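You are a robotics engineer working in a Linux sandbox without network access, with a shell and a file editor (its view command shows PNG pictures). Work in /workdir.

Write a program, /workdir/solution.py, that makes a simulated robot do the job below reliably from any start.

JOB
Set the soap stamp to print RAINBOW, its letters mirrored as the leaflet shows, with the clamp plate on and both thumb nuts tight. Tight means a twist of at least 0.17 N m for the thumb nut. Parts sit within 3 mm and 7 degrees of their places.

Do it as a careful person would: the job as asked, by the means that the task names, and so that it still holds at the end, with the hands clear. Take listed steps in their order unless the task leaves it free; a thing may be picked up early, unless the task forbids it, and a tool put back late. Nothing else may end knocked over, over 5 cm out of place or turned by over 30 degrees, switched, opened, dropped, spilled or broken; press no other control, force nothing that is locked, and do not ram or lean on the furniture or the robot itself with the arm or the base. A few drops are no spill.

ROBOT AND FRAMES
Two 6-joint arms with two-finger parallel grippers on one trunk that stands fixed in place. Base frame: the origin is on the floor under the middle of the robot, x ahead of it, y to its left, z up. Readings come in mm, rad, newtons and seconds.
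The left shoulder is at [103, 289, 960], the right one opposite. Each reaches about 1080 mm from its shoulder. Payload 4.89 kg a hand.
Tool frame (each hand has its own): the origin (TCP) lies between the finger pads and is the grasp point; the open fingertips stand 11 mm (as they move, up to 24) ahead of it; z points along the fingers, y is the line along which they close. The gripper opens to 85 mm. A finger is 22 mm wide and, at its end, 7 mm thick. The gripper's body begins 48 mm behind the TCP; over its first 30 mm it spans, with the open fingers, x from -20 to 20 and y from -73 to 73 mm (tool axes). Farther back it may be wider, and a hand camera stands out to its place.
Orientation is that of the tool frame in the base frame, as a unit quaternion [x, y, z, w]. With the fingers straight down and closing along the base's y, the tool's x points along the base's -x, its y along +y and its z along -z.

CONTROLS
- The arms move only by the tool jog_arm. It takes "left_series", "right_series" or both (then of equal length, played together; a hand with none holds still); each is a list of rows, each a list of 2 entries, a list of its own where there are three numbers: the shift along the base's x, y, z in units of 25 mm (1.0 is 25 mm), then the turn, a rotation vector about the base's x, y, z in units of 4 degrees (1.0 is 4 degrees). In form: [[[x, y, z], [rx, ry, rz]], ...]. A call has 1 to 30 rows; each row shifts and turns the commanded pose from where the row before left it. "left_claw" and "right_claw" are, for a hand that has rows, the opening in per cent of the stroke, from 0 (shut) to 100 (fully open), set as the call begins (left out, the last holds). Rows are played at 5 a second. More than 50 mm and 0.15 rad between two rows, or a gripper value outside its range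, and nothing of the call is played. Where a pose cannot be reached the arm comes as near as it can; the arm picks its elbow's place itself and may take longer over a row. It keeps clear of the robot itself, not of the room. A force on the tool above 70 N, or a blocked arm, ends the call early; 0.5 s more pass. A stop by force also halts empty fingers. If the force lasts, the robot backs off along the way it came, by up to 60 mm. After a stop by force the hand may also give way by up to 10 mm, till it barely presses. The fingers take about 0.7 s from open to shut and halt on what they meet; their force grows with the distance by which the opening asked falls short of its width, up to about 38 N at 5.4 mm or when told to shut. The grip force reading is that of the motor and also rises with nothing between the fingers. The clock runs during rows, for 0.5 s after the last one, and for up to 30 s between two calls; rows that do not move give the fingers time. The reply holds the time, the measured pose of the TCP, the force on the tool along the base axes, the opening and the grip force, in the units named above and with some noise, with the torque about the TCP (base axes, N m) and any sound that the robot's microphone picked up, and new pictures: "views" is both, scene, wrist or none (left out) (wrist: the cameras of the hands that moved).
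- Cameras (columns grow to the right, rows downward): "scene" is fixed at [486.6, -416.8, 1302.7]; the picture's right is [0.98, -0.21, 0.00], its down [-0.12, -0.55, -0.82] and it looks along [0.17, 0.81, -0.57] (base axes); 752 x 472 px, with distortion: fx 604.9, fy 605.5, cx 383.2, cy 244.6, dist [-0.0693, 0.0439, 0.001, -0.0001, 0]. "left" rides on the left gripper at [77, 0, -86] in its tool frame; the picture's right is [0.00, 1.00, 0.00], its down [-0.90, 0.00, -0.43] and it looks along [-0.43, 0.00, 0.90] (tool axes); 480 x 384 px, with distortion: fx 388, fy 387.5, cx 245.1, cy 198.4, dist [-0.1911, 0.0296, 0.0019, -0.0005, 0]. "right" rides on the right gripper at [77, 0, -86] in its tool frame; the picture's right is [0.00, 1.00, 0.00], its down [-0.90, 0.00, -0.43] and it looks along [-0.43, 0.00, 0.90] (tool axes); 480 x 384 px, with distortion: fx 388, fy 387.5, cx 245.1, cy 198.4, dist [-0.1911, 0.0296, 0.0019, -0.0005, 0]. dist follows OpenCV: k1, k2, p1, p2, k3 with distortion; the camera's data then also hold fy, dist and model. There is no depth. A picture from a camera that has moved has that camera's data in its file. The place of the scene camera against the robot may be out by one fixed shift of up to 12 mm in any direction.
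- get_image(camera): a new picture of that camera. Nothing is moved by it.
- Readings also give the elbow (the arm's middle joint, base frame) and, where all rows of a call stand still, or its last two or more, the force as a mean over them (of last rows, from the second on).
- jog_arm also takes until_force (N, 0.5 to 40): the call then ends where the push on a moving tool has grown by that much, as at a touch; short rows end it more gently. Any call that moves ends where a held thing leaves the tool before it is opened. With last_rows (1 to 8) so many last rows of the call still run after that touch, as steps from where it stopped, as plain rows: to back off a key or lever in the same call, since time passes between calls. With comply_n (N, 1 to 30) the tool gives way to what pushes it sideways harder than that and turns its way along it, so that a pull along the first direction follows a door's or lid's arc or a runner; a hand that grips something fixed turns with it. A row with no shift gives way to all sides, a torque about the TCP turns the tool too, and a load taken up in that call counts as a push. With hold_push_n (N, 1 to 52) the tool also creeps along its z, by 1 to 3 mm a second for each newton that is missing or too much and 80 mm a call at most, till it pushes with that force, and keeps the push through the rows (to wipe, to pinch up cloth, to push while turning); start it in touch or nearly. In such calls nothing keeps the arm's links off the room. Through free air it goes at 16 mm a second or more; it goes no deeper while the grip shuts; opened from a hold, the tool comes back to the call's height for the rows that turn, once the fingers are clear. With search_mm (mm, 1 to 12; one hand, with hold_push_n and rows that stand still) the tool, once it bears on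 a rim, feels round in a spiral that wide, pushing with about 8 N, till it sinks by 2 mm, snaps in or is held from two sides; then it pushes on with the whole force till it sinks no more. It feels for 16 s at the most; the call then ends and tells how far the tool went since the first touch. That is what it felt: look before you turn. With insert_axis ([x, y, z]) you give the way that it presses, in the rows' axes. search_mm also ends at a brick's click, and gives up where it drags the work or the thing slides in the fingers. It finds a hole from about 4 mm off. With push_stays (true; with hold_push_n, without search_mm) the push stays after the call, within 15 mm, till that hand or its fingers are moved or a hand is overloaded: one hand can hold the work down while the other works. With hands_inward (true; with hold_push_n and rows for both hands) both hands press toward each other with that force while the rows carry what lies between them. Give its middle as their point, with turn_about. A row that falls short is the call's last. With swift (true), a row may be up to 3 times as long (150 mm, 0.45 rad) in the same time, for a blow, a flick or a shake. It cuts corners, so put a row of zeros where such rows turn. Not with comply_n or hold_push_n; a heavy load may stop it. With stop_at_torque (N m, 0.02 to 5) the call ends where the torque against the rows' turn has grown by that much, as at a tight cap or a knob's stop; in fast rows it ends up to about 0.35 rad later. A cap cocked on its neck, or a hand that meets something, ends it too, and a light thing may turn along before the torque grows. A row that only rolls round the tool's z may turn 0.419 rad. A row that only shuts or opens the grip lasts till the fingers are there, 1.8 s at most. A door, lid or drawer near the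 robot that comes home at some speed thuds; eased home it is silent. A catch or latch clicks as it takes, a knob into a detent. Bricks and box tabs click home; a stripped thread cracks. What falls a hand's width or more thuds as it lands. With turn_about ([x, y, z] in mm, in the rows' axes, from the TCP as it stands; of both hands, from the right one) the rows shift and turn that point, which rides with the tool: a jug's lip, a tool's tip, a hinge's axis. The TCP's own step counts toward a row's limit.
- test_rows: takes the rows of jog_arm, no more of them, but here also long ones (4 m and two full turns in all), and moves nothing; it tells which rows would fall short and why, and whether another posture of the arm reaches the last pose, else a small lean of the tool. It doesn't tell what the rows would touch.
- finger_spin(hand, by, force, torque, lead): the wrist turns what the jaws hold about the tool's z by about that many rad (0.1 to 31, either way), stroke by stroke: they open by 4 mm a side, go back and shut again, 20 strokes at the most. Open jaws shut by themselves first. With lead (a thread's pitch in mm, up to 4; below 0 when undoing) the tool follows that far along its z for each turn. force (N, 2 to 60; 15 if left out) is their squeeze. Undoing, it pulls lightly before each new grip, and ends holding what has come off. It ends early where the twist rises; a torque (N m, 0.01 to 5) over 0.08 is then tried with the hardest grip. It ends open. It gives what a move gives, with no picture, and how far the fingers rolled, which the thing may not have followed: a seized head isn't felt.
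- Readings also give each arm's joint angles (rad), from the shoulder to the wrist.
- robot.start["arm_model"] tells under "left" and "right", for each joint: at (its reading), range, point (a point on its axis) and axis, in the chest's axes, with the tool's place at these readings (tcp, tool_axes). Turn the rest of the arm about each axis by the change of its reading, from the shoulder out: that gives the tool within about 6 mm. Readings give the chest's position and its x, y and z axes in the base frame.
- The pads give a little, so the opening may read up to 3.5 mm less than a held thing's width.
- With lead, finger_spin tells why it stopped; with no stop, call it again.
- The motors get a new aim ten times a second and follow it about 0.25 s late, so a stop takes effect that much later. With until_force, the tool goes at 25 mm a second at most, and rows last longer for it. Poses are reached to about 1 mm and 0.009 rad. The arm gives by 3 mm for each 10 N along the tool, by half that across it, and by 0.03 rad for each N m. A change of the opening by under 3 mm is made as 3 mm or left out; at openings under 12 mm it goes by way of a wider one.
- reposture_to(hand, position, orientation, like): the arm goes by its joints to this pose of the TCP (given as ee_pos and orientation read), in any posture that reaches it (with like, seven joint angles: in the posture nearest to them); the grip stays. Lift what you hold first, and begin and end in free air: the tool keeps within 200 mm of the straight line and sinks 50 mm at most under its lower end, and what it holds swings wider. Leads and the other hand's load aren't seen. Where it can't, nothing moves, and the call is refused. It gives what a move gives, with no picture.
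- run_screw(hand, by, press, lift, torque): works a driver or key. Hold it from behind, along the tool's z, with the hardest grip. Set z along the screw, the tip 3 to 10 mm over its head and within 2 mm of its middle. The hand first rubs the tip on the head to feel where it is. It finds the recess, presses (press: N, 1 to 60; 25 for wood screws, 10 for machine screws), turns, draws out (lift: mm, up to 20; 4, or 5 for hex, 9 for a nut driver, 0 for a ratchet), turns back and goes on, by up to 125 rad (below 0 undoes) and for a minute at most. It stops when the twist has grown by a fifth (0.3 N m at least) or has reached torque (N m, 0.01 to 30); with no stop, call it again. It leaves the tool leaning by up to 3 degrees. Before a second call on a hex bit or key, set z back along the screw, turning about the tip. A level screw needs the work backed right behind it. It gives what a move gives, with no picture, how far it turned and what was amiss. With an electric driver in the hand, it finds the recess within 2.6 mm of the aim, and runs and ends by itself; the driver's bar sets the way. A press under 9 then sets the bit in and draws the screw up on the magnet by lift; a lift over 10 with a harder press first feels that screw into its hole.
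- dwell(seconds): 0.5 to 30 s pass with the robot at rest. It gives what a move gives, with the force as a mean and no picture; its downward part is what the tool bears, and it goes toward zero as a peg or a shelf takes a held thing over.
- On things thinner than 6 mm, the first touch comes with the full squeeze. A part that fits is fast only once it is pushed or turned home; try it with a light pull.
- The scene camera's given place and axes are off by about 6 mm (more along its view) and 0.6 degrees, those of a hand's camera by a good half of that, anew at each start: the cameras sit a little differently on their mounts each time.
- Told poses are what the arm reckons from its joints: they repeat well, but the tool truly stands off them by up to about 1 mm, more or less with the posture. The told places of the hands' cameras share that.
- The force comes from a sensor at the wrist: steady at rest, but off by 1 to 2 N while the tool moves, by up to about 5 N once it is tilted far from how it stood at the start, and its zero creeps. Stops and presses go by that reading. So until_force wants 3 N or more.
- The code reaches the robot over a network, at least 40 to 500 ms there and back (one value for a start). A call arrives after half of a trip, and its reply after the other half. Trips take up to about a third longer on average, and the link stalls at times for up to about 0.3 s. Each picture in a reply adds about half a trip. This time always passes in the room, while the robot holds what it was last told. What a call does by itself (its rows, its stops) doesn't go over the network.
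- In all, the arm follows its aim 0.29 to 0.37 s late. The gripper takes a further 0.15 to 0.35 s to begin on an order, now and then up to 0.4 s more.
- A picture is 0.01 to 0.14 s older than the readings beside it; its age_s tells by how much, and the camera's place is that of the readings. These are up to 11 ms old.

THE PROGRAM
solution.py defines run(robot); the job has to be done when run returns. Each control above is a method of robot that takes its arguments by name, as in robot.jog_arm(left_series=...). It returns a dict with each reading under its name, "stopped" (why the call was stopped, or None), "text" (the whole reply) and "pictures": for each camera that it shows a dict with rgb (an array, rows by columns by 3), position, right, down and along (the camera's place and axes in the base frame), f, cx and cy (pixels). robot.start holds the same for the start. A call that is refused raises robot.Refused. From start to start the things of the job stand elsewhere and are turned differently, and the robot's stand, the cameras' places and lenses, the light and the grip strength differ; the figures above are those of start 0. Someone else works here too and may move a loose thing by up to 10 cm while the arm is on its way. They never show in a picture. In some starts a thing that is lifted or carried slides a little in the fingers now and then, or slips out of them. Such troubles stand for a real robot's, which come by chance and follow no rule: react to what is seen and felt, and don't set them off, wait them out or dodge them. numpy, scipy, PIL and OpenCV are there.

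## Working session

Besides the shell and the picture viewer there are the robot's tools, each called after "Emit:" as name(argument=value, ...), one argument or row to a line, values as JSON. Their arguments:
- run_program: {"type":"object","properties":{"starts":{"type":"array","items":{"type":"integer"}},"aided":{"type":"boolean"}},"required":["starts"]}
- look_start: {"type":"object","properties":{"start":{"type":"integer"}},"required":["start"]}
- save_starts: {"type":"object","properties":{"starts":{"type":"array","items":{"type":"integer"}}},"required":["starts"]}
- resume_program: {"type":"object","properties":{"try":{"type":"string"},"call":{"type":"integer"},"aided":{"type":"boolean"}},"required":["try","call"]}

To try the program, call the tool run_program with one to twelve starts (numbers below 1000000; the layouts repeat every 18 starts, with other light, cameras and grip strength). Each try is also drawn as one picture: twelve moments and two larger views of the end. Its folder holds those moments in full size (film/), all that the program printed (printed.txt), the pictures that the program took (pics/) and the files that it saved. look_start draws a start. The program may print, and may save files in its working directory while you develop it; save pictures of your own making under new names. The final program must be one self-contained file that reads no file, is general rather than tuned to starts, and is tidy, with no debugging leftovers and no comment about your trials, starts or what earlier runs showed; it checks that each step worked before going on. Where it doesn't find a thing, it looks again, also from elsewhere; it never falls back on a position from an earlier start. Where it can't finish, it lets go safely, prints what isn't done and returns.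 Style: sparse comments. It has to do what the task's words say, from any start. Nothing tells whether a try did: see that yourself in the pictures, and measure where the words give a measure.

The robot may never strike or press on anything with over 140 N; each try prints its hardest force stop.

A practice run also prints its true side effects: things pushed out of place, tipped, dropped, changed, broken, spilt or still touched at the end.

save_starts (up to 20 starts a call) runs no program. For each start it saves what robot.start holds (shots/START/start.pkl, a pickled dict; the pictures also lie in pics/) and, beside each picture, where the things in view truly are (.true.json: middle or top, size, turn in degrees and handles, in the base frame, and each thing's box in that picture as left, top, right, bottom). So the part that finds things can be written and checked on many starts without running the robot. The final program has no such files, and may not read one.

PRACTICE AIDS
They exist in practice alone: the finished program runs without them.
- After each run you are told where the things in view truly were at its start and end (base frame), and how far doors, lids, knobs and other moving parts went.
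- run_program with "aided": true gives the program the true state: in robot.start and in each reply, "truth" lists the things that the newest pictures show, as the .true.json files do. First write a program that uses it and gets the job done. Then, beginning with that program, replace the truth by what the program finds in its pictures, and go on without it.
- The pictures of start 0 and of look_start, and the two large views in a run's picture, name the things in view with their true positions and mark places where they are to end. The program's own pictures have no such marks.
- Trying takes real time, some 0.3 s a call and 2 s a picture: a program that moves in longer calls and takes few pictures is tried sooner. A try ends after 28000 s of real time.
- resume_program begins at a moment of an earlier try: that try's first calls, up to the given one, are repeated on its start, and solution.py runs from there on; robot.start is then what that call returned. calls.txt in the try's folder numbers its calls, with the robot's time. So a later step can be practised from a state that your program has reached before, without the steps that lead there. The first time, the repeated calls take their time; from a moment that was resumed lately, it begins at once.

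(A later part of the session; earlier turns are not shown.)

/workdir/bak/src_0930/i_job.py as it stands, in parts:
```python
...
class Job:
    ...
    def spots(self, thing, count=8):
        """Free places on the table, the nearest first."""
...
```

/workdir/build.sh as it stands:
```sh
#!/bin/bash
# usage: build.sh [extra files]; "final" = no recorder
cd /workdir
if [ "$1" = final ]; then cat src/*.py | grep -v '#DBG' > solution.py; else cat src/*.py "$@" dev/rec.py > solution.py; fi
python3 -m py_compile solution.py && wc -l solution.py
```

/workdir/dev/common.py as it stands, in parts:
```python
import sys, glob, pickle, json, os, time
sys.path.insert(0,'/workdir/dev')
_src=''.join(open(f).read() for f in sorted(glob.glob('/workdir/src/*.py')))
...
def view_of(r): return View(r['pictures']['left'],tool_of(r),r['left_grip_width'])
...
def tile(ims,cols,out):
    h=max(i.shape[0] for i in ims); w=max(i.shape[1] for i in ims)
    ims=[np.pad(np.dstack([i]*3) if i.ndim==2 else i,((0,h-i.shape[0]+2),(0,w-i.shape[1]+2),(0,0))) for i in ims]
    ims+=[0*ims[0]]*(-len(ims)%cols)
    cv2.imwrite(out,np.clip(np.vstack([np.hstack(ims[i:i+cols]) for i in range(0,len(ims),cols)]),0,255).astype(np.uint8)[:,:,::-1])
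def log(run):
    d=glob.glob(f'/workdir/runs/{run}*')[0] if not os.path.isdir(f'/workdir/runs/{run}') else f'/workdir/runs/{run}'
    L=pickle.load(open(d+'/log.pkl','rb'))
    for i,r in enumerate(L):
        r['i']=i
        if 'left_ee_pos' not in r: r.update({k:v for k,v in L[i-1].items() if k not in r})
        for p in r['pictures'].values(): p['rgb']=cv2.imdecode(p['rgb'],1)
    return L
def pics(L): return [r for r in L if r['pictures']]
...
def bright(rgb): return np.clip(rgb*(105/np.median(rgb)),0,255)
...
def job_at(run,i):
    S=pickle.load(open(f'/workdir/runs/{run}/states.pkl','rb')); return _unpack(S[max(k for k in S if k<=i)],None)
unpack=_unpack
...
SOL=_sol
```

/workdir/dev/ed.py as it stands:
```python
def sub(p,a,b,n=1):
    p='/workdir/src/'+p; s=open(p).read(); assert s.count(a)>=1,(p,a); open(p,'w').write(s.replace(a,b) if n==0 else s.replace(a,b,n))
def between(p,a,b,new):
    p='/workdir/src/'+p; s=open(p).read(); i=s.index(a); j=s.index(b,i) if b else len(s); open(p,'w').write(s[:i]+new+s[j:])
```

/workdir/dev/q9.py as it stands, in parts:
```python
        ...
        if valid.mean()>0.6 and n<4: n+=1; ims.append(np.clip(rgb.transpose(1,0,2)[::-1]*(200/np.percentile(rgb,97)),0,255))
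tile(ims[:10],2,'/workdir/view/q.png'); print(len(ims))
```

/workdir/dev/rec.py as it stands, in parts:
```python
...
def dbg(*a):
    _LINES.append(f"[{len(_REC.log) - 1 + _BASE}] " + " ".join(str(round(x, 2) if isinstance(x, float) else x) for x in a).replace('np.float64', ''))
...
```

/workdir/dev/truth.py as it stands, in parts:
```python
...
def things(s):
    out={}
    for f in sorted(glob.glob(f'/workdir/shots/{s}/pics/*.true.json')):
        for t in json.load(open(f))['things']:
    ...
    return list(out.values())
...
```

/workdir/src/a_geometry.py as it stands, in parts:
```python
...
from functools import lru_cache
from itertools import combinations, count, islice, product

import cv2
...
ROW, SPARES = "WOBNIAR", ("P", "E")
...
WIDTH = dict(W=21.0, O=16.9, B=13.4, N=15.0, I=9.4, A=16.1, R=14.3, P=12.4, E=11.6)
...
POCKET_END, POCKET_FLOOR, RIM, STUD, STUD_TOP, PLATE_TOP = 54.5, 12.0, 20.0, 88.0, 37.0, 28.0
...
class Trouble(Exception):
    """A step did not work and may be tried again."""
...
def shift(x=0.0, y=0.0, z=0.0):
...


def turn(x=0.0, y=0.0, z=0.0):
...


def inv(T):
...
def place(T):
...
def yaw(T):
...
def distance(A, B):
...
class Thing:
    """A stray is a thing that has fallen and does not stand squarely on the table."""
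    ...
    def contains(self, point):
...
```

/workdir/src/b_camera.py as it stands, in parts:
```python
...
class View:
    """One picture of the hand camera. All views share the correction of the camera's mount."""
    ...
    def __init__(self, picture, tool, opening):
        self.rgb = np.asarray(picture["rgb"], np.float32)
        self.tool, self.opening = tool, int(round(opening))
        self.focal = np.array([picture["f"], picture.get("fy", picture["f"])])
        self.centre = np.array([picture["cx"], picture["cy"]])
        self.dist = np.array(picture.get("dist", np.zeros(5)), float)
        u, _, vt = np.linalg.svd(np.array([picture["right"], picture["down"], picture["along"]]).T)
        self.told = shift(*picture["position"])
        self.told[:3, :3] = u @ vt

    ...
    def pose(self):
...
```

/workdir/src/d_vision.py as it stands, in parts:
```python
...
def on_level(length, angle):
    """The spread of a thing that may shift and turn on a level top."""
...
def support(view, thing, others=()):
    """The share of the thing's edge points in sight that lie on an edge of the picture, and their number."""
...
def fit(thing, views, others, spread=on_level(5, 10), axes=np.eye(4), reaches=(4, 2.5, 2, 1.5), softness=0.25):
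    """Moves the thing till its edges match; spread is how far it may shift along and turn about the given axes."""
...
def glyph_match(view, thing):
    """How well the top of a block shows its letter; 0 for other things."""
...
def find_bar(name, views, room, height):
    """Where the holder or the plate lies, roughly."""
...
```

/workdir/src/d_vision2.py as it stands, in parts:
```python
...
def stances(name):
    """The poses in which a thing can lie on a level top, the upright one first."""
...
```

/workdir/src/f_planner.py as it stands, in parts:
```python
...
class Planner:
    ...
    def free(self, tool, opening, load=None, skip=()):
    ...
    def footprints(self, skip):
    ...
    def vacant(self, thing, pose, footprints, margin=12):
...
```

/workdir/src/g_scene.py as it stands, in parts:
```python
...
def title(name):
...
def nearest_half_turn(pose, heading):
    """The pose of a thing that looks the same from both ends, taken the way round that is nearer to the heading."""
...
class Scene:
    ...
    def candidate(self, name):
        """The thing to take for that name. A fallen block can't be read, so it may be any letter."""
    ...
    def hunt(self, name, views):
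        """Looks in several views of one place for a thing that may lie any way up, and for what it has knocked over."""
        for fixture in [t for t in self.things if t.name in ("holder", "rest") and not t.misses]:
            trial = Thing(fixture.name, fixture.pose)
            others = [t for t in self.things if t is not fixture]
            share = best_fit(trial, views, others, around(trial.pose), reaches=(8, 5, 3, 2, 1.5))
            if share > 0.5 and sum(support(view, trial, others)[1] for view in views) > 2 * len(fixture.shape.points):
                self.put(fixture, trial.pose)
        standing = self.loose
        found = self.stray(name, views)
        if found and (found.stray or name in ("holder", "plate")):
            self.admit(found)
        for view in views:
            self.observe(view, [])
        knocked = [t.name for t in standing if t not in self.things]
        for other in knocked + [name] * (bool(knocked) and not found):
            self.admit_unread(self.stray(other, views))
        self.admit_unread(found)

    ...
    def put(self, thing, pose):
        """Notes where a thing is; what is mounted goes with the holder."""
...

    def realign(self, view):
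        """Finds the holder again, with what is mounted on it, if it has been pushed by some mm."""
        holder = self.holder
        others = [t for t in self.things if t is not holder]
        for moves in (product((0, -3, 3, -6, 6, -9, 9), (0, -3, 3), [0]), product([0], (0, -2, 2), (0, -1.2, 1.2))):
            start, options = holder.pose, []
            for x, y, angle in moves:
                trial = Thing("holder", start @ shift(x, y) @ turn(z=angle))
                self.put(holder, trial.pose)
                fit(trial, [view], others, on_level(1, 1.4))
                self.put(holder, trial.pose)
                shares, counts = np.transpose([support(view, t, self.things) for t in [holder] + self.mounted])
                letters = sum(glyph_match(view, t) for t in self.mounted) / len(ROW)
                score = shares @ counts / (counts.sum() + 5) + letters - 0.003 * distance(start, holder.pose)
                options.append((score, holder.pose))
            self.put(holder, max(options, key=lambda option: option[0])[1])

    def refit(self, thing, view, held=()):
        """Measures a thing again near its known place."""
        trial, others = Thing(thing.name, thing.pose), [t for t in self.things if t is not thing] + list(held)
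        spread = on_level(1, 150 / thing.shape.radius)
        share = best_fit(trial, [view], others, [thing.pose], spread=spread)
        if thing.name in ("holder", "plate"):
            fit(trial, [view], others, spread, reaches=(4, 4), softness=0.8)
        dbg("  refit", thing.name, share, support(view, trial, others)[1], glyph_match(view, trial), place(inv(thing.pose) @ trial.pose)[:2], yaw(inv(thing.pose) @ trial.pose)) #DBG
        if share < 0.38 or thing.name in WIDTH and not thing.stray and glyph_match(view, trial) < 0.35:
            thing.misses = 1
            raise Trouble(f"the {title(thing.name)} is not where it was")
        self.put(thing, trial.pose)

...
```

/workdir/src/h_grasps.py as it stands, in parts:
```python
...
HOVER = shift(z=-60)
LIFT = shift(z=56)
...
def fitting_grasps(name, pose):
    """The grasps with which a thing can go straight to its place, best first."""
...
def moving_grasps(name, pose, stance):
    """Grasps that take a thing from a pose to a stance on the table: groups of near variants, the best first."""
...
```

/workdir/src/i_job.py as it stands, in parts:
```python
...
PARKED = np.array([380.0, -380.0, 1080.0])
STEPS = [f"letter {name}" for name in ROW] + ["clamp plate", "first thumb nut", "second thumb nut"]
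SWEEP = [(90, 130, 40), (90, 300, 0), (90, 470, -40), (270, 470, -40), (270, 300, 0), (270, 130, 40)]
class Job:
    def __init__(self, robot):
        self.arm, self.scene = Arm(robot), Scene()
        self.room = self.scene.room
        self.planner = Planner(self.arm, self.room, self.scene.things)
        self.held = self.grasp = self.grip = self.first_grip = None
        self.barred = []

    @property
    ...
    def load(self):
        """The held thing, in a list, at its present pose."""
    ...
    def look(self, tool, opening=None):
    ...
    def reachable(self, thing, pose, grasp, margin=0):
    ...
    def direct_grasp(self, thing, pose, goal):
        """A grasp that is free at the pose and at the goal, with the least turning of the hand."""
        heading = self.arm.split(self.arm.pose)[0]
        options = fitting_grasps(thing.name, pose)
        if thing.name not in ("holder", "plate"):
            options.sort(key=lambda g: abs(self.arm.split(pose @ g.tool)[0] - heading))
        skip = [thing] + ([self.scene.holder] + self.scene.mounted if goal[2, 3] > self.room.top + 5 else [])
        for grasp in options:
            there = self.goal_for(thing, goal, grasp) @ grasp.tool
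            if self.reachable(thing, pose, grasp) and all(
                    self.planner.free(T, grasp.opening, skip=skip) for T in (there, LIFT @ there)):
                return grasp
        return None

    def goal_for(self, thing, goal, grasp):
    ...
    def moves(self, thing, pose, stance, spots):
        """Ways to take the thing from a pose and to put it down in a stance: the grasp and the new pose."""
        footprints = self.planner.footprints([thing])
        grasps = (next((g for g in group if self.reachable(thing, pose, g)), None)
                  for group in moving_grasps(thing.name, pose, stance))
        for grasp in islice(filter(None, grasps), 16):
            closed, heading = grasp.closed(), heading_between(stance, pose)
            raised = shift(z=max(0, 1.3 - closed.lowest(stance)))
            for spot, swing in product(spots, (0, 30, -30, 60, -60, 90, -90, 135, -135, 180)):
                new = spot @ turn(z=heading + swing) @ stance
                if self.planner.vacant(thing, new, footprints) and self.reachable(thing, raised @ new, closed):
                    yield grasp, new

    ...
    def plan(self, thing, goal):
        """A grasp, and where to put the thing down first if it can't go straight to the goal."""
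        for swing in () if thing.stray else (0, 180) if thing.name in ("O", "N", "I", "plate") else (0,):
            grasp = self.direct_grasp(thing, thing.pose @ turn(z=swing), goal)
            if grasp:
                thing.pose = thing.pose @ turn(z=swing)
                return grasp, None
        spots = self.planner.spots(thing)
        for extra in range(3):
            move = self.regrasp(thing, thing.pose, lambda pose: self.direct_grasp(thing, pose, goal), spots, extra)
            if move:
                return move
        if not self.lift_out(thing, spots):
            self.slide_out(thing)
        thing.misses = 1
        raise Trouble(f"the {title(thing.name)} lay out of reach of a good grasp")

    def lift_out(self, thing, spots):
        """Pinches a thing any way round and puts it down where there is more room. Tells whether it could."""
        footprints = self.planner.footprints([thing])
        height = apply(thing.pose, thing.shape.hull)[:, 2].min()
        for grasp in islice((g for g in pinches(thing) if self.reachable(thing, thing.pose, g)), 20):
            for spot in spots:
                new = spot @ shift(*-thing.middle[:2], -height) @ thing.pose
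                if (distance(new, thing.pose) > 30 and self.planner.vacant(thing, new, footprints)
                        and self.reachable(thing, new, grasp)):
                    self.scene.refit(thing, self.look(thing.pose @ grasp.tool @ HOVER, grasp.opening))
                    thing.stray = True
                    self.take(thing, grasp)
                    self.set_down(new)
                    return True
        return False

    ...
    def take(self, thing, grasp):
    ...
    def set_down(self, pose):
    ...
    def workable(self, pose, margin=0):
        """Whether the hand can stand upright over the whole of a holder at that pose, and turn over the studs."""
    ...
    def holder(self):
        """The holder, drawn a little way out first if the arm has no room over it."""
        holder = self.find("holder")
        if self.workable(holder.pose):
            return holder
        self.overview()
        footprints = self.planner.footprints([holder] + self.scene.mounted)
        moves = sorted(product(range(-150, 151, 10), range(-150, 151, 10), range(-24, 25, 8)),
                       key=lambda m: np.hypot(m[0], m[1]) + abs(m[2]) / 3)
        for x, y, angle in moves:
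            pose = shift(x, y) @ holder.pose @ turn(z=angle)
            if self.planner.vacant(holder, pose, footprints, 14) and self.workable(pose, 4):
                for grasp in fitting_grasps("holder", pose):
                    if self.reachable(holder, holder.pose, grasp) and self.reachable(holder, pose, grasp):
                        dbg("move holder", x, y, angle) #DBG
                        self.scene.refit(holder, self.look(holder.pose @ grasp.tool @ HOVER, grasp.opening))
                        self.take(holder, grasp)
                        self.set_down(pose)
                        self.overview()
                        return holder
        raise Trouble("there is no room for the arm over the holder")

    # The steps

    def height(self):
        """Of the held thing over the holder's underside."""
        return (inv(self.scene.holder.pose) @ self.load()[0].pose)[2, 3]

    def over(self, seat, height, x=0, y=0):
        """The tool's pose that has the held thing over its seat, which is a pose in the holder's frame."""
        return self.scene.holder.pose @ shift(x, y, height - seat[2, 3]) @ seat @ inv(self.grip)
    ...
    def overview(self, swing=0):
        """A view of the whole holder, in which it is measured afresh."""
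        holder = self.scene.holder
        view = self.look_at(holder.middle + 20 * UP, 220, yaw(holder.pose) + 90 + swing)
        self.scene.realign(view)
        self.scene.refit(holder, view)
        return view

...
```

```bash
cd /workdir; ls -la --time-style=full-iso runs/ | tail -8; ls -la --time-style=full-iso runs/028_start109 runs/028_start108 2>&1 | head -30; ls runs/028_start109/pics | wc -l;  ls runs/027_start100/pics | wc -l; nproc; uptime
```

```text
drwxr-xr-x  4 agent agent 4096 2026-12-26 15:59:30.399621823 +0000 027_start105
drwxr-xr-x  4 agent agent 4096 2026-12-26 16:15:17.823656451 +0000 027_start106
drwxr-xr-x  4 agent agent 4096 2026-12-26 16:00:18.503623581 +0000 027_start107
drwxr-xr-x  4 agent agent 4096 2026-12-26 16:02:04.015627438 +0000 027_start99
drwxr-xr-x  4 agent agent 4096 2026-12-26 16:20:58.355668897 +0000 028_start108
drwxr-xr-x  4 agent agent 4096 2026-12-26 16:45:01.027721625 +0000 028_start109
drwxr-xr-x  4 agent agent 4096 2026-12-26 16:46:11.535724202 +0000 028_start110
drwxr-xr-x  4 agent agent 4096 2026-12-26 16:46:42.827725346 +0000 028_start111
runs/028_start108:
total 132
drwxr-xr-x  4 agent agent  4096 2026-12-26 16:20:58.355668897 +0000 .
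drwxr-xr-x 92 agent agent  4096 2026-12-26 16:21:00.435668973 +0000 ..
drwxr-xr-x  2 agent agent 16384 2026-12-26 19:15:40.499343829 +0000 .link
drwxr-xr-x  2 agent agent  4096 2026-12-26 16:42:37.278889322 +0000 pics
-rw-r--r--  1 agent agent   182 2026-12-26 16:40:26.284067770 +0000 printed.txt
-rw-r--r--  1 agent agent 99194 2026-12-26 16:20:57.963513907 +0000 solution.py

runs/028_start109:
total 21136
drwxr-xr-x  4 agent agent     4096 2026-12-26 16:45:01.027721625 +0000 .
drwxr-xr-x 92 agent agent     4096 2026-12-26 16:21:00.435668973 +0000 ..
-rw-r--r--  1 agent agent     3736 1970-01-01 00:00:00.000000000 +0000 calls.txt
-rw-r--r--  1 agent agent     8574 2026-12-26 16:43:44.834911615 +0000 dbg.txt
drwxr-xr-x  2 agent agent     4096 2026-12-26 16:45:00.819721618 +0000 film
-rw-r--r--  1 agent agent  1227079 1970-01-01 00:00:00.000000000 +0000 film.png
-rw-r--r--  1 agent agent 20183425 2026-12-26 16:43:44.827718840 +0000 log.pkl
drwxr-xr-x  2 agent agent     4096 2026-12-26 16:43:36.764841216 +0000 pics
-rw-r--r--  1 agent agent     1002 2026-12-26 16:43:44.821308286 +0000 printed.txt
-rw-r--r--  1 agent agent    99194 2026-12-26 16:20:59.258822330 +0000 solution.py
-rw-r--r--  1 agent agent    89381 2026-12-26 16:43:44.834104025 +0000 states.pkl
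184
136
2
 19:16:23 up 12:30,  0 users,  load average: 0.55, 0.89, 0.96
```

```bash
cd /workdir/runs/028_start108; cat printed.txt; ls -la --time-style=full-iso pics | tail -4; ls -la --time-style=full-iso .link | wc -l; ls -lat --time-style=full-iso .link | head -12
```

```text
the holder is not where it was; trying again
the holder is not where it was; trying again
the plate is not where it was; trying again
a part slipped out of the fingers; trying again
-rw-r--r-- 1 agent agent    274 1970-01-01 00:00:00.000000000 +0000 262_left.json
-rw-r--r-- 1 agent agent 227525 1970-01-01 00:00:00.000000000 +0000 262_left.png
-rw-r--r-- 1 agent agent    274 1970-01-01 00:00:00.000000000 +0000 270_left.json
-rw-r--r-- 1 agent agent 230334 1970-01-01 00:00:00.000000000 +0000 270_left.png
461
total 1856
drwxr-xr-x 2 agent agent 16384 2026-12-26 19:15:40.499343829 +0000 .
-rw-r--r-- 1 agent agent  1359 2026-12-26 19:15:40.499343829 +0000 call228
-rw-r--r-- 1 agent agent   282 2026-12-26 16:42:33.224080924 +0000 call227
-rw-r--r-- 1 agent agent   129 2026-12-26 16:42:30.130742438 +0000 call226
-rw-r--r-- 1 agent agent  1583 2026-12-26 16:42:13.101267933 +0000 call225
-rw-r--r-- 1 agent agent   211 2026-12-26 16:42:08.942665151 +0000 call224
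-rw-r--r-- 1 agent agent   212 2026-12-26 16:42:05.166113166 +0000 call223
-rw-r--r-- 1 agent agent   210 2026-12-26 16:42:01.429716799 +0000 call222
-rw-r--r-- 1 agent agent   214 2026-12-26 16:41:57.291323525 +0000 call221
-rw-r--r-- 1 agent agent   212 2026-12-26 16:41:53.084795726 +0000 call220
-rw-r--r-- 1 agent agent    64 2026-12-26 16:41:51.291411183 +0000 call219
```

```bash
cd /workdir/runs/028_start108; ls pics | grep png | tail -22 | tr '\n' ' '; python3 - <<'EOF'
import sys; sys.path.insert(0,'/workdir/dev')
from common import *
fs=sorted(glob.glob('pics/*_left.png'))[-9:]
ims=[]
for f in fs:
    im=bright(cv2.imread(f)[:,:,::-1].astype(np.float32)).astype(np.uint8).copy(); cv2.putText(im,f[5:8],(5,20),0,0.7,(255,255,0),2); ims.append(im)
    print(f,json.load(open(f.replace('.png','.json')))['position'])
tile(ims,3,'/workdir/view/q.png')
EOF
```

```text
218_left.png 219_left.png 223_left.png 225_left.png 227_left.png 231_left.png 233_left.png 236_left.png 237_left.png 238_left.png 240_left.png 241_left.png 244_left.png 249_left.png 250_left.png 251_left.png 252_left.png 253_left.png 257_left.png 259_left.png 262_left.png 270_left.png pics/249_left.png [780.2, 259.7, 976.4]
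pics/250_left.png [606.5, 136.4, 976.7]
pics/251_left.png [781.2, 15.2, 976.7]
pics/252_left.png [544.4, 168.6, 977.9]
pics/253_left.png [743.8, 212.0, 924.9]
pics/257_left.png [744.2, 213.0, 864.8]
pics/259_left.png [663.1, 262.2, 917.1]
pics/262_left.png [608.1, 254.8, 905.8]
pics/270_left.png [608.0, 256.2, 925.6]
```

View /workdir/view/q.png

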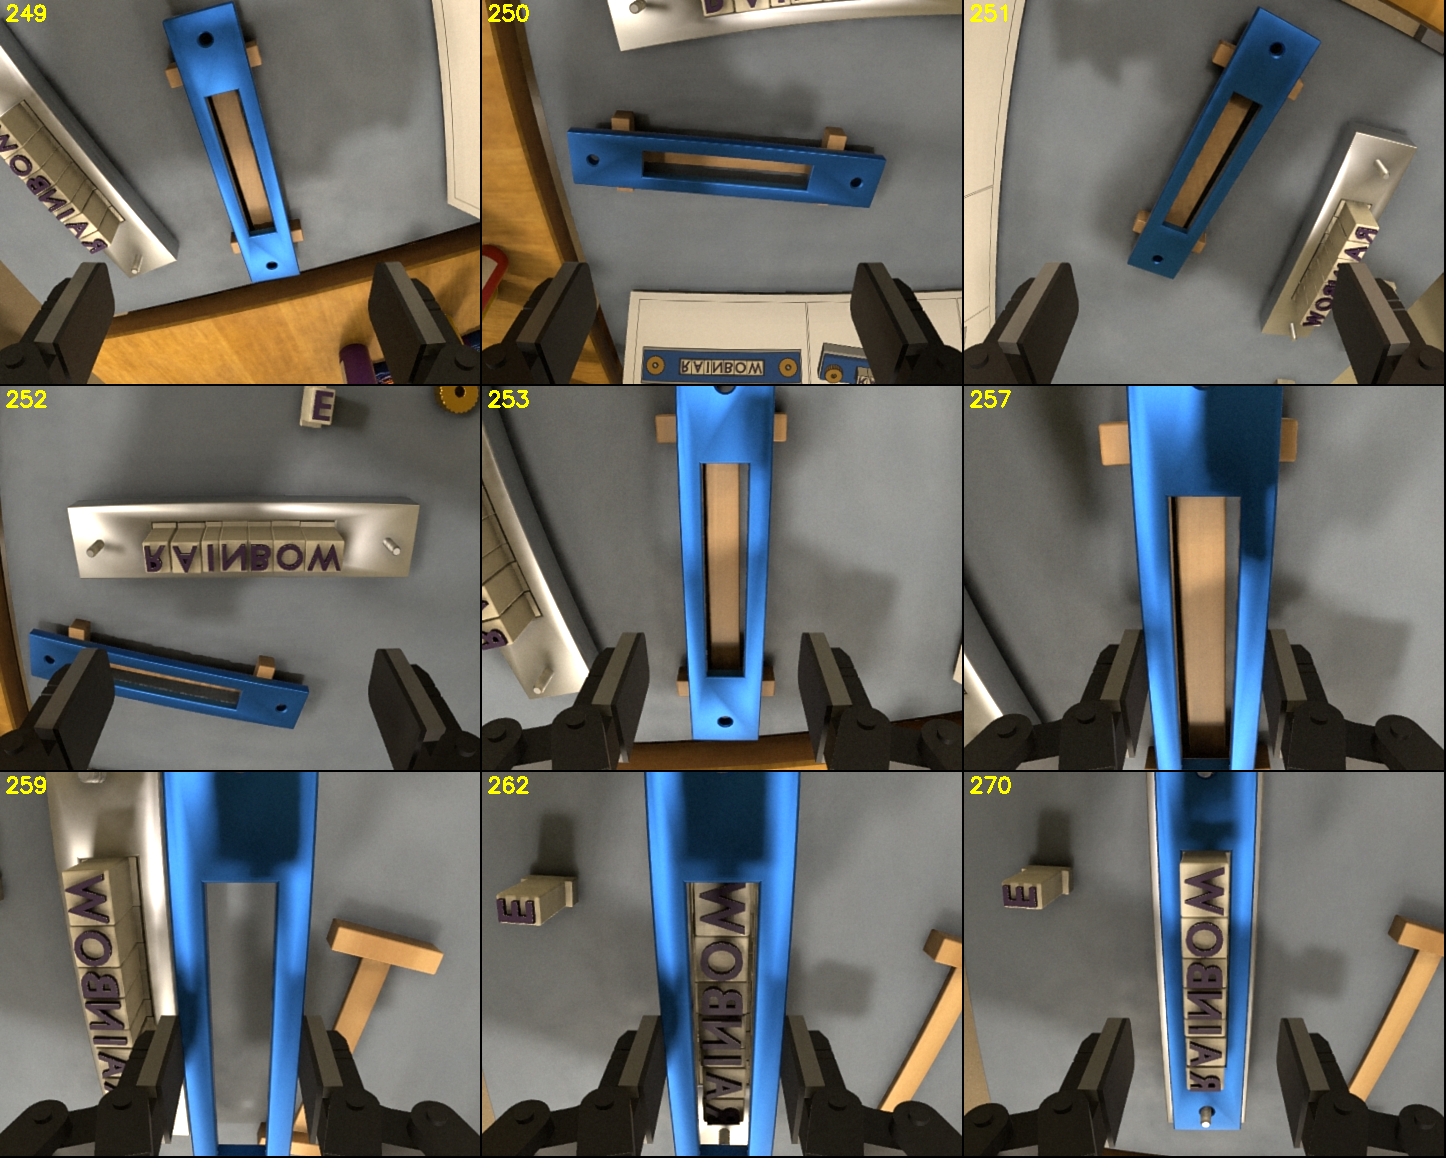

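```bash
cd /workdir; cat > dev/q10.py <<'EOF'
from common import *
import signal
SOL.dbg=lambda *a:None
class TO(Exception): pass
def h(*a): raise TO()
signal.signal(signal.SIGALRM,h)
run='026_start90'; L=log(run); S=pickle.load(open(f'/workdir/runs/{run}/states.pkl','rb'))
k=[k for k in sorted(S) if len(S[k]['mounted'])==8][0]
import copy as C
R=np.random.default_rng(0)
for trial in range(60):
    job=unpack(C.deepcopy(S[k]),None); job.arm.reading=L[k]; t=job.scene.holder
    fp=job.planner.footprints([t]+job.scene.mounted); P0=t.pose
    for _ in range(500):
        a,d=R.uniform(0,360),R.uniform(25,100)
        M=shift(*place(t.pose))@shift(*d*turn(z=a)[:3,0])@turn(z=R.choice([0,R.uniform(-25,25)]))@shift(*-place(t.pose))
        if job.planner.vacant(t,M@t.pose,fp,8) and job.workable(M@t.pose): job.scene.put(t,M@t.pose); break
    nut=job.scene.candidate('nut'); t0=time.time(); signal.alarm(8)
    try: g,s=job.plan(nut,t.pose@shift(-STUD,0,PLATE_TOP)); r='ok' if s is None else 'regrasp'
    except TO: r='TIMEOUT'
    except Exception as e: r=repr(e)[:50]
    signal.alarm(0)
    if r!='ok': print(trial,place(inv(P0)@t.pose),round(yaw(M)),nut.middle,r,round(time.time()-t0,1))
EOF
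cd dev; timeout 500 python3 q10.py
```

```text
0 [ 29.83 -34.    -0.  ] 0 [597.9  498.52 748.97] regrasp 0.6
1 [ 36.81 -10.12  -0.  ] 0 [597.9  498.52 748.97] regrasp 0.6
2 [-55.87  -9.7    0.  ] -24 [597.9  498.52 748.97] regrasp 0.6
3 [-44.99  60.38   0.  ] 0 [597.9  498.52 748.97] regrasp 0.6
4 [-51.47  60.08   0.  ] 0 [597.9  498.52 748.97] regrasp 0.6
5 [-59.71 -14.49   0.  ] 0 [597.9  498.52 748.97] regrasp 0.6
6 [-68.87  20.1    0.  ] -21 [597.9  498.52 748.97] regrasp 0.6
7 [-11.33  48.91   0.  ] -17 [597.9  498.52 748.97] regrasp 0.6
8 [-26.9  -29.45   0.  ] 0 [597.9  498.52 748.97] regrasp 0.6
9 [ 8.75 24.59 -0.  ] 0 [597.9  498.52 748.97] regrasp 0.6
10 [24.75 -8.59 -0.  ] 0 [597.9  498.52 748.97] regrasp 0.6
11 [-13.98  48.86   0.  ] -3 [597.9  498.52 748.97] regrasp 0.6
12 [ 11.01 -43.03  -0.  ] -13 [597.9  498.52 748.97] regrasp 0.6
13 [31.33 27.89 -0.  ] -19 [597.9  498.52 748.97] regrasp 0.6
14 [-25.8  -16.99   0.  ] 0 [597.9  498.52 748.97] regrasp 0.6
15 [-77.7   -0.73   0.  ] 22 [597.9  498.52 748.97] regrasp 0.6
16 [24.63 16.16 -0.  ] 0 [597.9  498.52 748.97] regrasp 0.6
17 [-44.05 -10.28   0.  ] 18 [597.9  498.52 748.97] regrasp 0.6
18 [49.04 40.03 -0.  ] -8 [597.9  498.52 748.97] regrasp 0.6
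19 [-37.26 -10.47   0.  ] 19 [597.9  498.52 748.97] regrasp 0.6
20 [-37.35 -11.45   0.  ] 9 [597.9  498.52 748.97] regrasp 0.6
21 [-60.44  31.88   0.  ] 5 [597.9  498.52 748.97] regrasp 0.6
22 [-44.72  30.45   0.  ] -22 [597.9  498.52 748.97] regrasp 0.6
23 [-18.71  24.11   0.  ] -21 [597.9  498.52 748.97] regrasp 0.6
24 [ 39.77 -28.37  -0.  ] 0 [597.9  498.52 748.97] regrasp 0.6
25 [49.54 20.57 -0.  ] 0 [597.9  498.52 748.97] regrasp 0.6
26 [24.88 19.34 -0.  ] 0 [597.9  498.52 748.97] regrasp 0.6
27 [-49.91  15.19   0.  ] -4 [597.9  498.52 748.97] regrasp 0.6
28 [  3.99 -33.21  -0.  ] 0 [597.9  498.52 748.97] regrasp 0.6
29 [-19.26  57.58   0.  ] 0 [597.9  498.52 748.97] regrasp 0.6
30 [-48.7   62.78   0.  ] -11 [597.9  498.52 748.97] regrasp 0.6
31 [22.03 22.44 -0.  ] 0 [597.9  498.52 748.97] regrasp 0.6
32 [-62.01  43.26   0.  ] 0 [597.9  498.52 748.97] regrasp 0.6
33 [-89.58 -33.88   0.  ] 0 [597.9  498.52 748.97] regrasp 0.6
34 [-31.85  36.5    0.  ] 11 [597.9  498.52 748.97] regrasp 0.6
35 [34.95 36.64 -0.  ] -13 [597.9  498.52 748.97] regrasp 0.6
36 [-8.19 25.04  0.  ] 0 [597.9  498.52 748.97] regrasp 0.6
37 [ 9.59 31.64 -0.  ] 0 [597.9  498.52 748.97] regrasp 0.6
38 [-30.5  -29.49   0.  ] 0 [597.9  498.52 748.97] regrasp 0.6
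39 [29.88 -9.01 -0.  ] -7 [597.9  498.52 748.97] regrasp 0.6
40 [31.14 -4.76 -0.  ] 0 [597.9  498.52 748.97] regrasp 0.6
41 [-87.2   4.2   0. ] -16 [597.9  498.52 748.97] regrasp 0.6
42 [33.14 -2.48 -0.  ] 0 [597.9  498.52 748.97] regrasp 0.6
43 [-74.32  20.69   0.  ] 0 [597.9  498.52 748.97] regrasp 0.6
44 [-86.69  45.46   0.  ] 0 [597.9  498.52 748.97] regrasp 0.6
45 [-36.57   3.24   0.  ] 11 [597.9  498.52 748.97] regrasp 0.6
46 [-64.97  32.66   0.  ] 0 [597.9  498.52 748.97] regrasp 0.6
47 [-29.56  16.44   0.  ] 0 [597.9  498.52 748.97] regrasp 0.6
48 [39.77 11.06 -0.  ] -21 [597.9  498.52 748.97] regrasp 0.6
49 [-26.29  14.57   0.  ] 14 [597.9  498.52 748.97] regrasp 0.6
50 [-63.13 -36.27   0.  ] 9 [597.9  498.52 748.97] regrasp 0.6
51 [-43.45 -19.77   0.  ] 2 [597.9  498.52 748.97] regrasp 0.6
52 [-17.9  18.9   0. ] -3 [597.9  498.52 748.97] regrasp 0.6
53 [41.52 15.92 -0.  ] -17 [597.9  498.52 748.97] regrasp 0.6
54 [-79.69  -4.27   0.  ] 3 [597.9  498.52 748.97] regrasp 0.6
55 [-71.37  18.8    0.  ] 0 [597.9  498.52 748.97] regrasp 0.6
56 [-75.5    0.81   0.  ] 3 [597.9  498.52 748.97] regrasp 0.6
57 [-17.99  24.91   0.  ] 0 [597.9  498.52 748.97] regrasp 0.6
58 [-67.05  53.11   0.  ] 0 [597.9  498.52 748.97] regrasp 0.6
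59 [-43.92  14.14   0.  ] 21 [597.9  498.52 748.97] regrasp 0.6
```

```bash
cd /workdir; for d in runs/0{1[2-9],2[0-7]}_start*; do if [ -f $d/printed.txt ]; then s=$(grep -c "_stress" $d/solution.py); x=$(grep -h "missed\|not where" $d/printed.txt | sed 's/; trying again//' | sort | uniq -c | tr -s ' ' | tr '\n' ';'); [ -n "$x" ] && echo "$d stress=$s $x"; fi; done; ls -d runs/0{1[2-9],2[0-7]}_start* | wc -l
```

```text
runs/013_start42 stress=0  1 the letter N is not where it was;
runs/014_start57 stress=0  1 not finished: the letter I is not where it was; 1 the holder is not where it was; 6 the letter I is not where it was;
runs/014_start63 stress=0  1 not finished: the letter W is not where it was; 6 the letter W is not where it was;
runs/014_start64 stress=0  1 not finished: the letter N is not where it was; 6 the letter N is not where it was;
runs/014_start65 stress=0  1 not finished: the holder is not where it was; 6 the holder is not where it was; 1 the letter W is not where it was;
runs/014_start68 stress=0  1 not finished: the nut is not where it was; 1 the letter W is not where it was; 6 the nut is not where it was;
runs/016_start87 stress=0  1 the letter O is not where it was;
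runs/017_start87 stress=0  6 the letter I is not where it was;
runs/018_start72 stress=2  1 the fingers missed the letter O;
runs/021_start80 stress=0  1 the fingers missed the plate;
runs/025_start80 stress=0  1 the fingers missed the nut;
runs/026_start90 stress=0  1 the fingers missed the nut;
runs/026_start94 stress=0  1 the fingers missed the nut;
65
```

```bash
cd /workdir; for s in 65 57; do cat runs/014_start$s/printed.txt | cut -c1-200| grep -n -B6 -m1 "holder is not"; grep -B8 -m1 "holder is not" runs/014_start$s/dbg.txt 2>/dev/null | cut -c1-170; done
```

```text
1-the letter W is not where it was; trying again
2:the holder is not where it was; trying again
[175]   shows I 0.67 -0.0 [0. 0.]
[175] CHECKPOINT 5 t 326.0
[176] take A [621.23  68.95 740.33] 9 heading, lean ((8.774024133292116), array([ 0., -0.])) t 331.0
[180]   grip A 0.67 72 [-0.03 -0.41 -1.11] 0.07 7
[180]   refit holder 0.52 154 [-0.    0.08] 0.06
[182]   grip A 0.51 72 [ 0.04 -0.04  1.48] -0.38 7
[182]   grip A 0.68 62 [-2.18 -0.15  3.38] -2.58 105
[182]   refit holder 0.48 161 [0.67 0.09] 0.2
[182] TROUBLE the holder is not where it was [752.2 288.7 799.9] 17.9
1:the holder is not where it was; trying again
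[42]   refit holder 0.59 224 [-0.3   0.09] 0.05
[42]   shows O 0.91 0.0 [-0.6 -0.6]
[42] CHECKPOINT 2 t 105.9
[43] take B [630.74 289.46 739.93] -150 heading, lean ((29.82550810917752), array([ 0., -0.])) t 109.1
[47]   grip B 0.69 44 [-0.02 -0.66 -0.4 ] 0.17 7
[47]   refit holder 0.64 173 [ 0.39 -0.48] -0.22
[49]   grip B 0.68 44 [0.05 0.03 0.38] 0.24 7
[49]   refit holder 0.5 129 [ 0.12 -0.05] 0.34
[49] TROUBLE the holder is not where it was [703.6 162.  800.4] 18.0
```

```bash
cd /workdir; cat > /tmp/e1.py <<'EOF'
import sys; sys.path.insert(0,'/workdir/dev')
from ed import *
f='g_scene.py'
between(f,'    def realign(self, view):','    def refit(self, thing, view','''    def realign(self, views):
        """Shifts the holder and its parts by some mm to where they match best. Returns how well they do."""
        holder = self.holder
        others = [t for t in self.things if t is not holder]
        for moves in (product((0, -3, 3, -6, 6, -9, 9), (0, -3, 3), [0]), product([0], (0, -2, 2), (0, -1.2, 1.2))):
            start, options = holder.pose, []
            for x, y, angle in moves:
                trial = Thing("holder", start @ shift(x, y) @ turn(z=angle))
                self.put(holder, trial.pose)
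                fit(trial, views, others, on_level(1, 1.4))
                self.put(holder, trial.pose)
                pairs = list(product(views, [holder] + self.mounted))
                shares, counts = np.transpose([support(view, t, self.things) for view, t in pairs])
                letters = sum(glyph_match(view, t) for view, t in pairs) / len(ROW) / len(views)
                score = shares @ counts / (counts.sum() + 5) + letters - 0.003 * distance(start, holder.pose)
                options.append((score, holder.pose))
            score, pose = max(options, key=lambda option: option[0])
            self.put(holder, pose)
        return score

    def recognise(self, views):
        """Looks for the holder with the parts on it anywhere in the views."""
        holder, before, covered = self.holder, self.holder.pose, len(self.mounted) > len(ROW)
        rough = find_bar("plate" if covered else "holder", views, self.room, PLATE_TOP if covered else 12)[1]
        self.put(holder, nearest_half_turn(rough, yaw(before)))
        known = list(self.things)
        self.things[:] = [holder] + self.mounted
        score = self.realign(views)
        dbg("  recognise", score, place(holder.pose), yaw(holder.pose)) #DBG
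        if score > 0.42 + 0.3 * min(len(self.mounted) / len(ROW), 1):
            self.things += [t for t in known if not any(t is p or p.contains(t.middle) for p in self.things)]
        else:
            self.things[:] = known
            self.put(holder, before)
            holder.misses = 1

''')
sub(f,'''        for fixture in [t for t in self.things if t.name in ("holder", "rest") and not t.misses]:''',
'''        if name == "holder" and self.mounted:
            return self.recognise(views)
        for fixture in [t for t in self.things if t.name in ("holder", "rest") and not t.misses]:''')
f='i_job.py'
sub(f,'self.scene.realign(view)','self.scene.realign([view])')
EOF
python3 /tmp/e1.py; cat > dev/q11.py <<'EOF'
from common import *
import re, copy as C
for s in (109,110,111):
    run='028_start%d'%s; L=log(run); S=pickle.load(open(f'/workdir/runs/{run}/states.pkl','rb'))
    idx=sorted({int(m.group(1)) for m in re.finditer(r'\[(\d+)\]   stray holder',open(f'/workdir/runs/{run}/dbg.txt').read())})
    for i in idx:
        k=max(k for k in S if k<=i); job=unpack(C.deepcopy(S[k]),None)
        if not job.scene.mounted: continue
        vs=[view_of(r) for r in pics(L[:i+1])[-3:]]; View.mount=L[i]['mount']; t0=time.time()
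        print(s,i,len(job.scene.mounted),end=' '); n=len(job.scene.things); job.scene.recognise(vs); print('     ->',not job.scene.holder.misses,n,len(job.scene.things),round(time.time()-t0,1))
EOF
cd dev; timeout 550 python3 q11.py | paste - - | sed 's/\(\.[0-9][0-9]\)[0-9]*/\1/g'
```

```text
109 155 6   recognise 1.38 [737.44 106.26 740.34] -90.35	     -> True 13 13 2.2
109 159 6   recognise 1.32 [737.44 106.15 740.34] -90.40	     -> True 13 13 2.2
109 163 6   recognise 1.34 [737.25 106.02 740.34] -90.38	     -> True 13 13 2.2
109 167 6   recognise 0.67 [737.68 122.37 740.34] -90.49	     -> True 13 13 2.1
109 171 6   recognise 1.34 [737.38 106.22 740.34] -90.34	     -> True 13 13 2.1
109 175 6   recognise 1.06 [737.35 105.74 740.34] -90.24	     -> True 13 13 2.0
109 179 6   recognise 1.35 [737.4  106.02 740.34] -90.42	     -> True 13 13 2.1
109 183 6   recognise 1.05 [737.55 106.1  740.34] -90.23	     -> True 13 13 2.0
109 187 6   recognise 0.16 [781.95 556.18 740.34] -0.05	     -> False 13 13 2.0
109 191 6   recognise 0.09 [879.73 561.79 740.34] -0.06	     -> False 13 13 2.0
110 57 1   recognise 0.74 [718.68 216.2  739.97] -87.82	     -> True 13 13 1.2
110 193 8   recognise 1.52 [719.11 216.01 739.79] -87.82	     -> True 14 13 2.6
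110 197 8   recognise 1.44 [718.89 215.9  739.79] -87.72	     -> True 14 13 2.7
110 201 8   recognise 1.49 [719.07 215.7  739.79] -87.79	     -> True 14 13 2.7
110 205 8   recognise 0.67 [719.39 215.87 739.79] -87.60	     -> False 14 14 2.4
110 209 8   recognise 1.09 [718.59 215.95 739.79] -87.71	     -> True 14 13 2.5
110 212 8   recognise 1.08 [718.78 215.31 739.79] -87.88	     -> True 14 13 2.5
110 216 8   recognise 0.77 [719.05 215.47 739.79] -87.97	     -> True 14 13 2.4
110 220 8   recognise 0.17 [782.8  285.11 739.79] -21.82	     -> False 14 14 2.4
111 186 6   recognise 1.33 [703.9  160.34 740.14] -88.76	     -> True 13 13 2.3
111 190 6   recognise 1.38 [703.84 160.18 740.14] -88.69	     -> True 13 13 2.3
111 194 6   recognise 1.37 [703.64 160.2  740.14] -88.74	     -> True 13 13 2.3
111 198 6   recognise 1.39 [703.73 160.06 740.14] -88.70	     -> True 13 13 2.2
111 202 6   recognise 0.92 [704.22 160.37 740.14] -88.88	     -> True 13 13 1.9
111 206 6   recognise 1.35 [703.79 159.92 740.14] -88.75	     -> True 13 13 2.3
111 210 6   recognise 0.98 [703.19 160.04 740.14] -88.95	     -> True 13 13 2.1
111 214 6   recognise 0.21 [855.96 555.15 740.14] 179.95	     -> False 13 13 2.0
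111 218 6   recognise 0.16 [858.89 554.03 740.14] -178.63	     -> False 13 13 2.1
```

```bash
cd /workdir; cat > /tmp/e1.py <<'EOF'
import sys; sys.path.insert(0,'/workdir/dev')
from ed import *
sub('g_scene.py','score > 0.42 + 0.3 * min','score > 0.5 + 0.4 * min')
sub('a_geometry.py','''from itertools import combinations, count, islice, product
''','''from itertools import combinations, count, islice, product, takewhile
from time import process_time
''')
f='i_job.py'
sub(f,'''        self.barred = []
''','''        self.barred, self.plan_until = [], 0
''')
sub(f,'''STEPS = [''','''PLANNING_SECONDS = 60
STEPS = [''')
sub(f,'''        skip = [thing] + ([self.scene.holder] + self.scene.mounted if goal[2, 3] > self.room.top + 5 else [])
        for grasp in options:
            there = self.goal_for(thing, goal, grasp) @ grasp.tool
            if self.reachable(thing, pose, grasp) and all(
                    self.planner.free(T, grasp.opening, skip=skip) for T in (there, LIFT @ there)):
                return grasp
        return None
''','''        return next((g for g in options if self.reachable(thing, pose, g) and self.room_at(thing, goal, g)), None)

    def room_at(self, thing, goal, grasp):
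        skip = [thing] + ([self.scene.holder] + self.scene.mounted if goal[2, 3] > self.room.top + 5 else [])
        tool = self.goal_for(thing, goal, grasp) @ grasp.tool
        return all(self.planner.free(T, grasp.opening, skip=skip) for T in (tool, LIFT @ tool))
''')
sub(f,'''        grasps = (next((g for g in group if self.reachable(thing, pose, g)), None)
                  for group in moving_grasps(thing.name, pose, stance))
''','''        groups = takewhile(lambda _: process_time() < self.plan_until, moving_grasps(thing.name, pose, stance))
        grasps = (next((g for g in group if self.reachable(thing, pose, g)), None) for group in groups)
''')
sub(f,'''        spots = self.planner.spots(thing)
        for extra in range(3):
''','''        if not any(self.room_at(thing, goal, grasp) for grasp in fitting_grasps(thing.name, goal)):
            self.make_room(thing, goal)
            raise Trouble(f"the hand had no room at the place for the {title(thing.name)}")
        spots, self.plan_until = self.planner.spots(thing), process_time() + PLANNING_SECONDS
        for extra in range(3):
''')
sub(f,'''    def lift_out(self, thing, spots):
''','''    def make_room(self, thing, goal):
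        """Takes away a block or a nut that lies in the hand's way at the goal."""
        near = [t for t in self.scene.things if t.name in (*WIDTH, "nut") and t is not thing
                and t not in self.scene.mounted and distance(t.pose, goal) < 70]
        if near:
            other = min(near, key=lambda t: distance(t.pose, goal))
            self.lift_out(other, self.planner.spots(other))

    def lift_out(self, thing, spots):
''')
between(f,'''        footprints = self.planner.footprints([holder] + self.scene.mounted)
''','''    # The steps''','''        footprints = self.planner.footprints([holder] + self.scene.mounted)
        grasps = [g for g in fitting_grasps("holder", holder.pose) if self.reachable(holder, holder.pose, g)]
        moves = sorted(product(range(-150, 151, 10), range(-150, 151, 10), range(-24, 25, 8)),
                       key=lambda m: np.hypot(m[0], m[1]) + abs(m[2]) / 3)
        poses = (shift(x, y) @ holder.pose @ turn(z=angle) for x, y, angle in moves)
        good = (T for T in poses if self.planner.vacant(holder, T, footprints, 14) and self.workable(T, 4))
        for pose, grasp in product(islice(good, 30), grasps):
            if self.reachable(holder, pose, grasp):
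                self.scene.refit(holder, self.look(holder.pose @ grasp.tool @ HOVER, grasp.opening))
                self.take(holder, grasp)
                self.set_down(pose)
                self.overview()
                return holder
        raise Trouble("there is no room for the arm over the holder")

''')
EOF
python3 /tmp/e1.py; ./build.sh; cat > dev/q12.py <<'EOF'
from common import *
import copy as C
SOL.dbg=lambda *a:None
run='027_start100'; L=log(run); S=pickle.load(open(f'/workdir/runs/{run}/states.pkl','rb'))
R=np.random.default_rng(int(sys.argv[1]))
class Stop(Exception): pass
def stop(*a,**k): raise Stop()
t00=time.time()
while time.time()-t00<400:
    n=int(R.choice([0,1,2,3,4,5,6,8,8,8])); k=[k for k in sorted(S) if len(S[k]['mounted'])==n][-1]
    job=unpack(C.deepcopy(S[k]),None); job.arm.reading=L[k]; job.look=job.go=stop; H=job.scene.holder
    name=ROW[n] if n<7 else 'nut'; t=job.scene.candidate(name); fp=job.planner.footprints([t]); st=R.integers(len(stances(name))) if name!='nut' else R.choice([0,1,4,13,13])
    while True:
        P=shift(job.room.front+R.uniform(10,380),job.room.left-R.choice([R.uniform(10,90),R.uniform(10,590)]),job.room.top)@turn(z=R.uniform(0,360))@stances(name)[st]
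        if job.planner.vacant(t,P,fp,1): break
    t.pose,t.stray=P,st>0
    goal=H.pose@(shift(job.row_end+2+WIDTH[name]/2,0,12) if n<7 else shift(-STUD,0,PLATE_TOP)); t0=time.time()
    try: g,s=job.plan(t,goal); r='ok' if s is None else 'regrasp'
    except Stop: r='LIFT/SLIDE'
    except Trouble as e: r='TROUBLE'
    print(name,st,(t.middle-(job.room.front,job.room.left,0))[:2].round(),r,round(time.time()-t0,1),flush=True)
EOF
cd dev; (timeout 560 python3 q12.py 1 > /tmp/a1.txt &  timeout 560 python3 q12.py 2 > /tmp/a2.txt; wait); cat /tmp/a1.txt /tmp/a2.txt | wc -l; cat /tmp/a1.txt /tmp/a2.txt | awk '$NF>4 || /LIFT|TROU/'
```

```text
2041 solution.py
308
N 5 [ 33. -61.] LIFT/SLIDE 3.1
N 2 [ 88. -77.] regrasp 4.1
N 5 [265. -50.] LIFT/SLIDE 3.0
B 2 [122. -90.] regrasp 4.1
B 4 [250. -48.] regrasp 4.3
O 3 [149. -60.] LIFT/SLIDE 4.4
A 5 [ 73. -32.] LIFT/SLIDE 3.3
O 1 [ 72. -83.] regrasp 4.6
nut 13 [260. -68.] regrasp 7.5
nut 4 [ 146. -541.] LIFT/SLIDE 28.0
N 5 [154. -50.] LIFT/SLIDE 3.1
nut 13 [ 206. -347.] regrasp 8.7
nut 13 [ 273. -376.] regrasp 7.5
N 5 [  30. -440.] LIFT/SLIDE 4.0
nut 13 [ 163. -115.] regrasp 16.1
nut 13 [250. -31.] regrasp 10.3
nut 13 [183. -60.] regrasp 16.7
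B 4 [254. -83.] regrasp 5.9
nut 13 [247. -55.] regrasp 13.1
nut 13 [161. -22.] regrasp 9.0
B 1 [199. -85.] LIFT/SLIDE 3.6
R 5 [139. -75.] regrasp 5.0
I 5 [ 253. -310.] regrasp 4.1
nut 13 [239. -46.] regrasp 13.5
W 5 [ 182. -406.] LIFT/SLIDE 28.9
O 5 [254. -43.] LIFT/SLIDE 3.7
nut 13 [222. -59.] regrasp 11.8
nut 13 [ 224. -248.] regrasp 16.4
B 3 [ 246. -142.] regrasp 4.8
O 5 [ 343. -348.] LIFT/SLIDE 24.8
nut 13 [ 50. -48.] regrasp 4.6
R 5 [ 30. -32.] regrasp 4.2
nut 1 [175. -38.] regrasp 4.8
W 5 [258. -26.] LIFT/SLIDE 3.2
W 5 [232. -45.] LIFT/SLIDE 3.2
I 5 [ 141. -137.] regrasp 6.2
R 3 [  69. -102.] regrasp 4.9
W 1 [ 178. -331.] LIFT/SLIDE 5.0
nut 13 [ 137. -151.] regrasp 6.7
nut 13 [ 275. -174.] regrasp 13.0
R 5 [ 249. -444.] LIFT/SLIDE 4.5
nut 13 [ 71. -82.] regrasp 4.7
B 4 [ 85. -54.] regrasp 4.6
B 1 [ 91. -46.] regrasp 5.0
W 2 [ 55. -46.] regrasp 4.8
B 3 [137. -66.] LIFT/SLIDE 4.6
I 3 [126. -28.] LIFT/SLIDE 4.2
nut 13 [ 190. -413.] regrasp 9.9
nut 13 [274. -72.] regrasp 6.0
O 5 [ 297. -211.] regrasp 4.2
N 5 [ 248. -219.] regrasp 4.1
nut 4 [ 247. -456.] regrasp 5.0
O 4 [ 51. -32.] regrasp 4.9
W 5 [252. -40.] LIFT/SLIDE 4.2
nut 13 [  81. -170.] regrasp 7.2
I 2 [ 263. -164.] regrasp 6.4
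R 3 [ 76. -37.] regrasp 5.8
I 1 [ 183. -144.] regrasp 6.5
nut 13 [251. -85.] regrasp 11.7
A 1 [216. -58.] regrasp 5.5
B 1 [123. -89.] regrasp 6.5
nut 13 [ 170. -125.] regrasp 18.4
W 4 [106. -72.] regrasp 6.9
A 1 [177. -86.] regrasp 5.8
nut 1 [154. -29.] regrasp 5.9
N 1 [129. -80.] regrasp 5.6
nut 13 [238. -65.] regrasp 11.7
nut 13 [ 103. -510.] regrasp 8.1
N 5 [214. -87.] LIFT/SLIDE 3.5
B 5 [112. -68.] LIFT/SLIDE 3.7
nut 13 [ 368. -553.] regrasp 5.2
A 1 [ 156. -523.] TROUBLE 5.7
nut 13 [ 351. -433.] regrasp 17.6
nut 13 [ 264. -549.] regrasp 7.9
```

```bash
cd /workdir; sed -i 's/^PLANNING_SECONDS = 60/PLANNING_SECONDS = 90/' src/i_job.py; cp -r src bak/src_1930; ./build.sh final; grep -n "dbg\|DBG" solution.py; awk 'length>120' solution.py
```

```text
1963 solution.py
```

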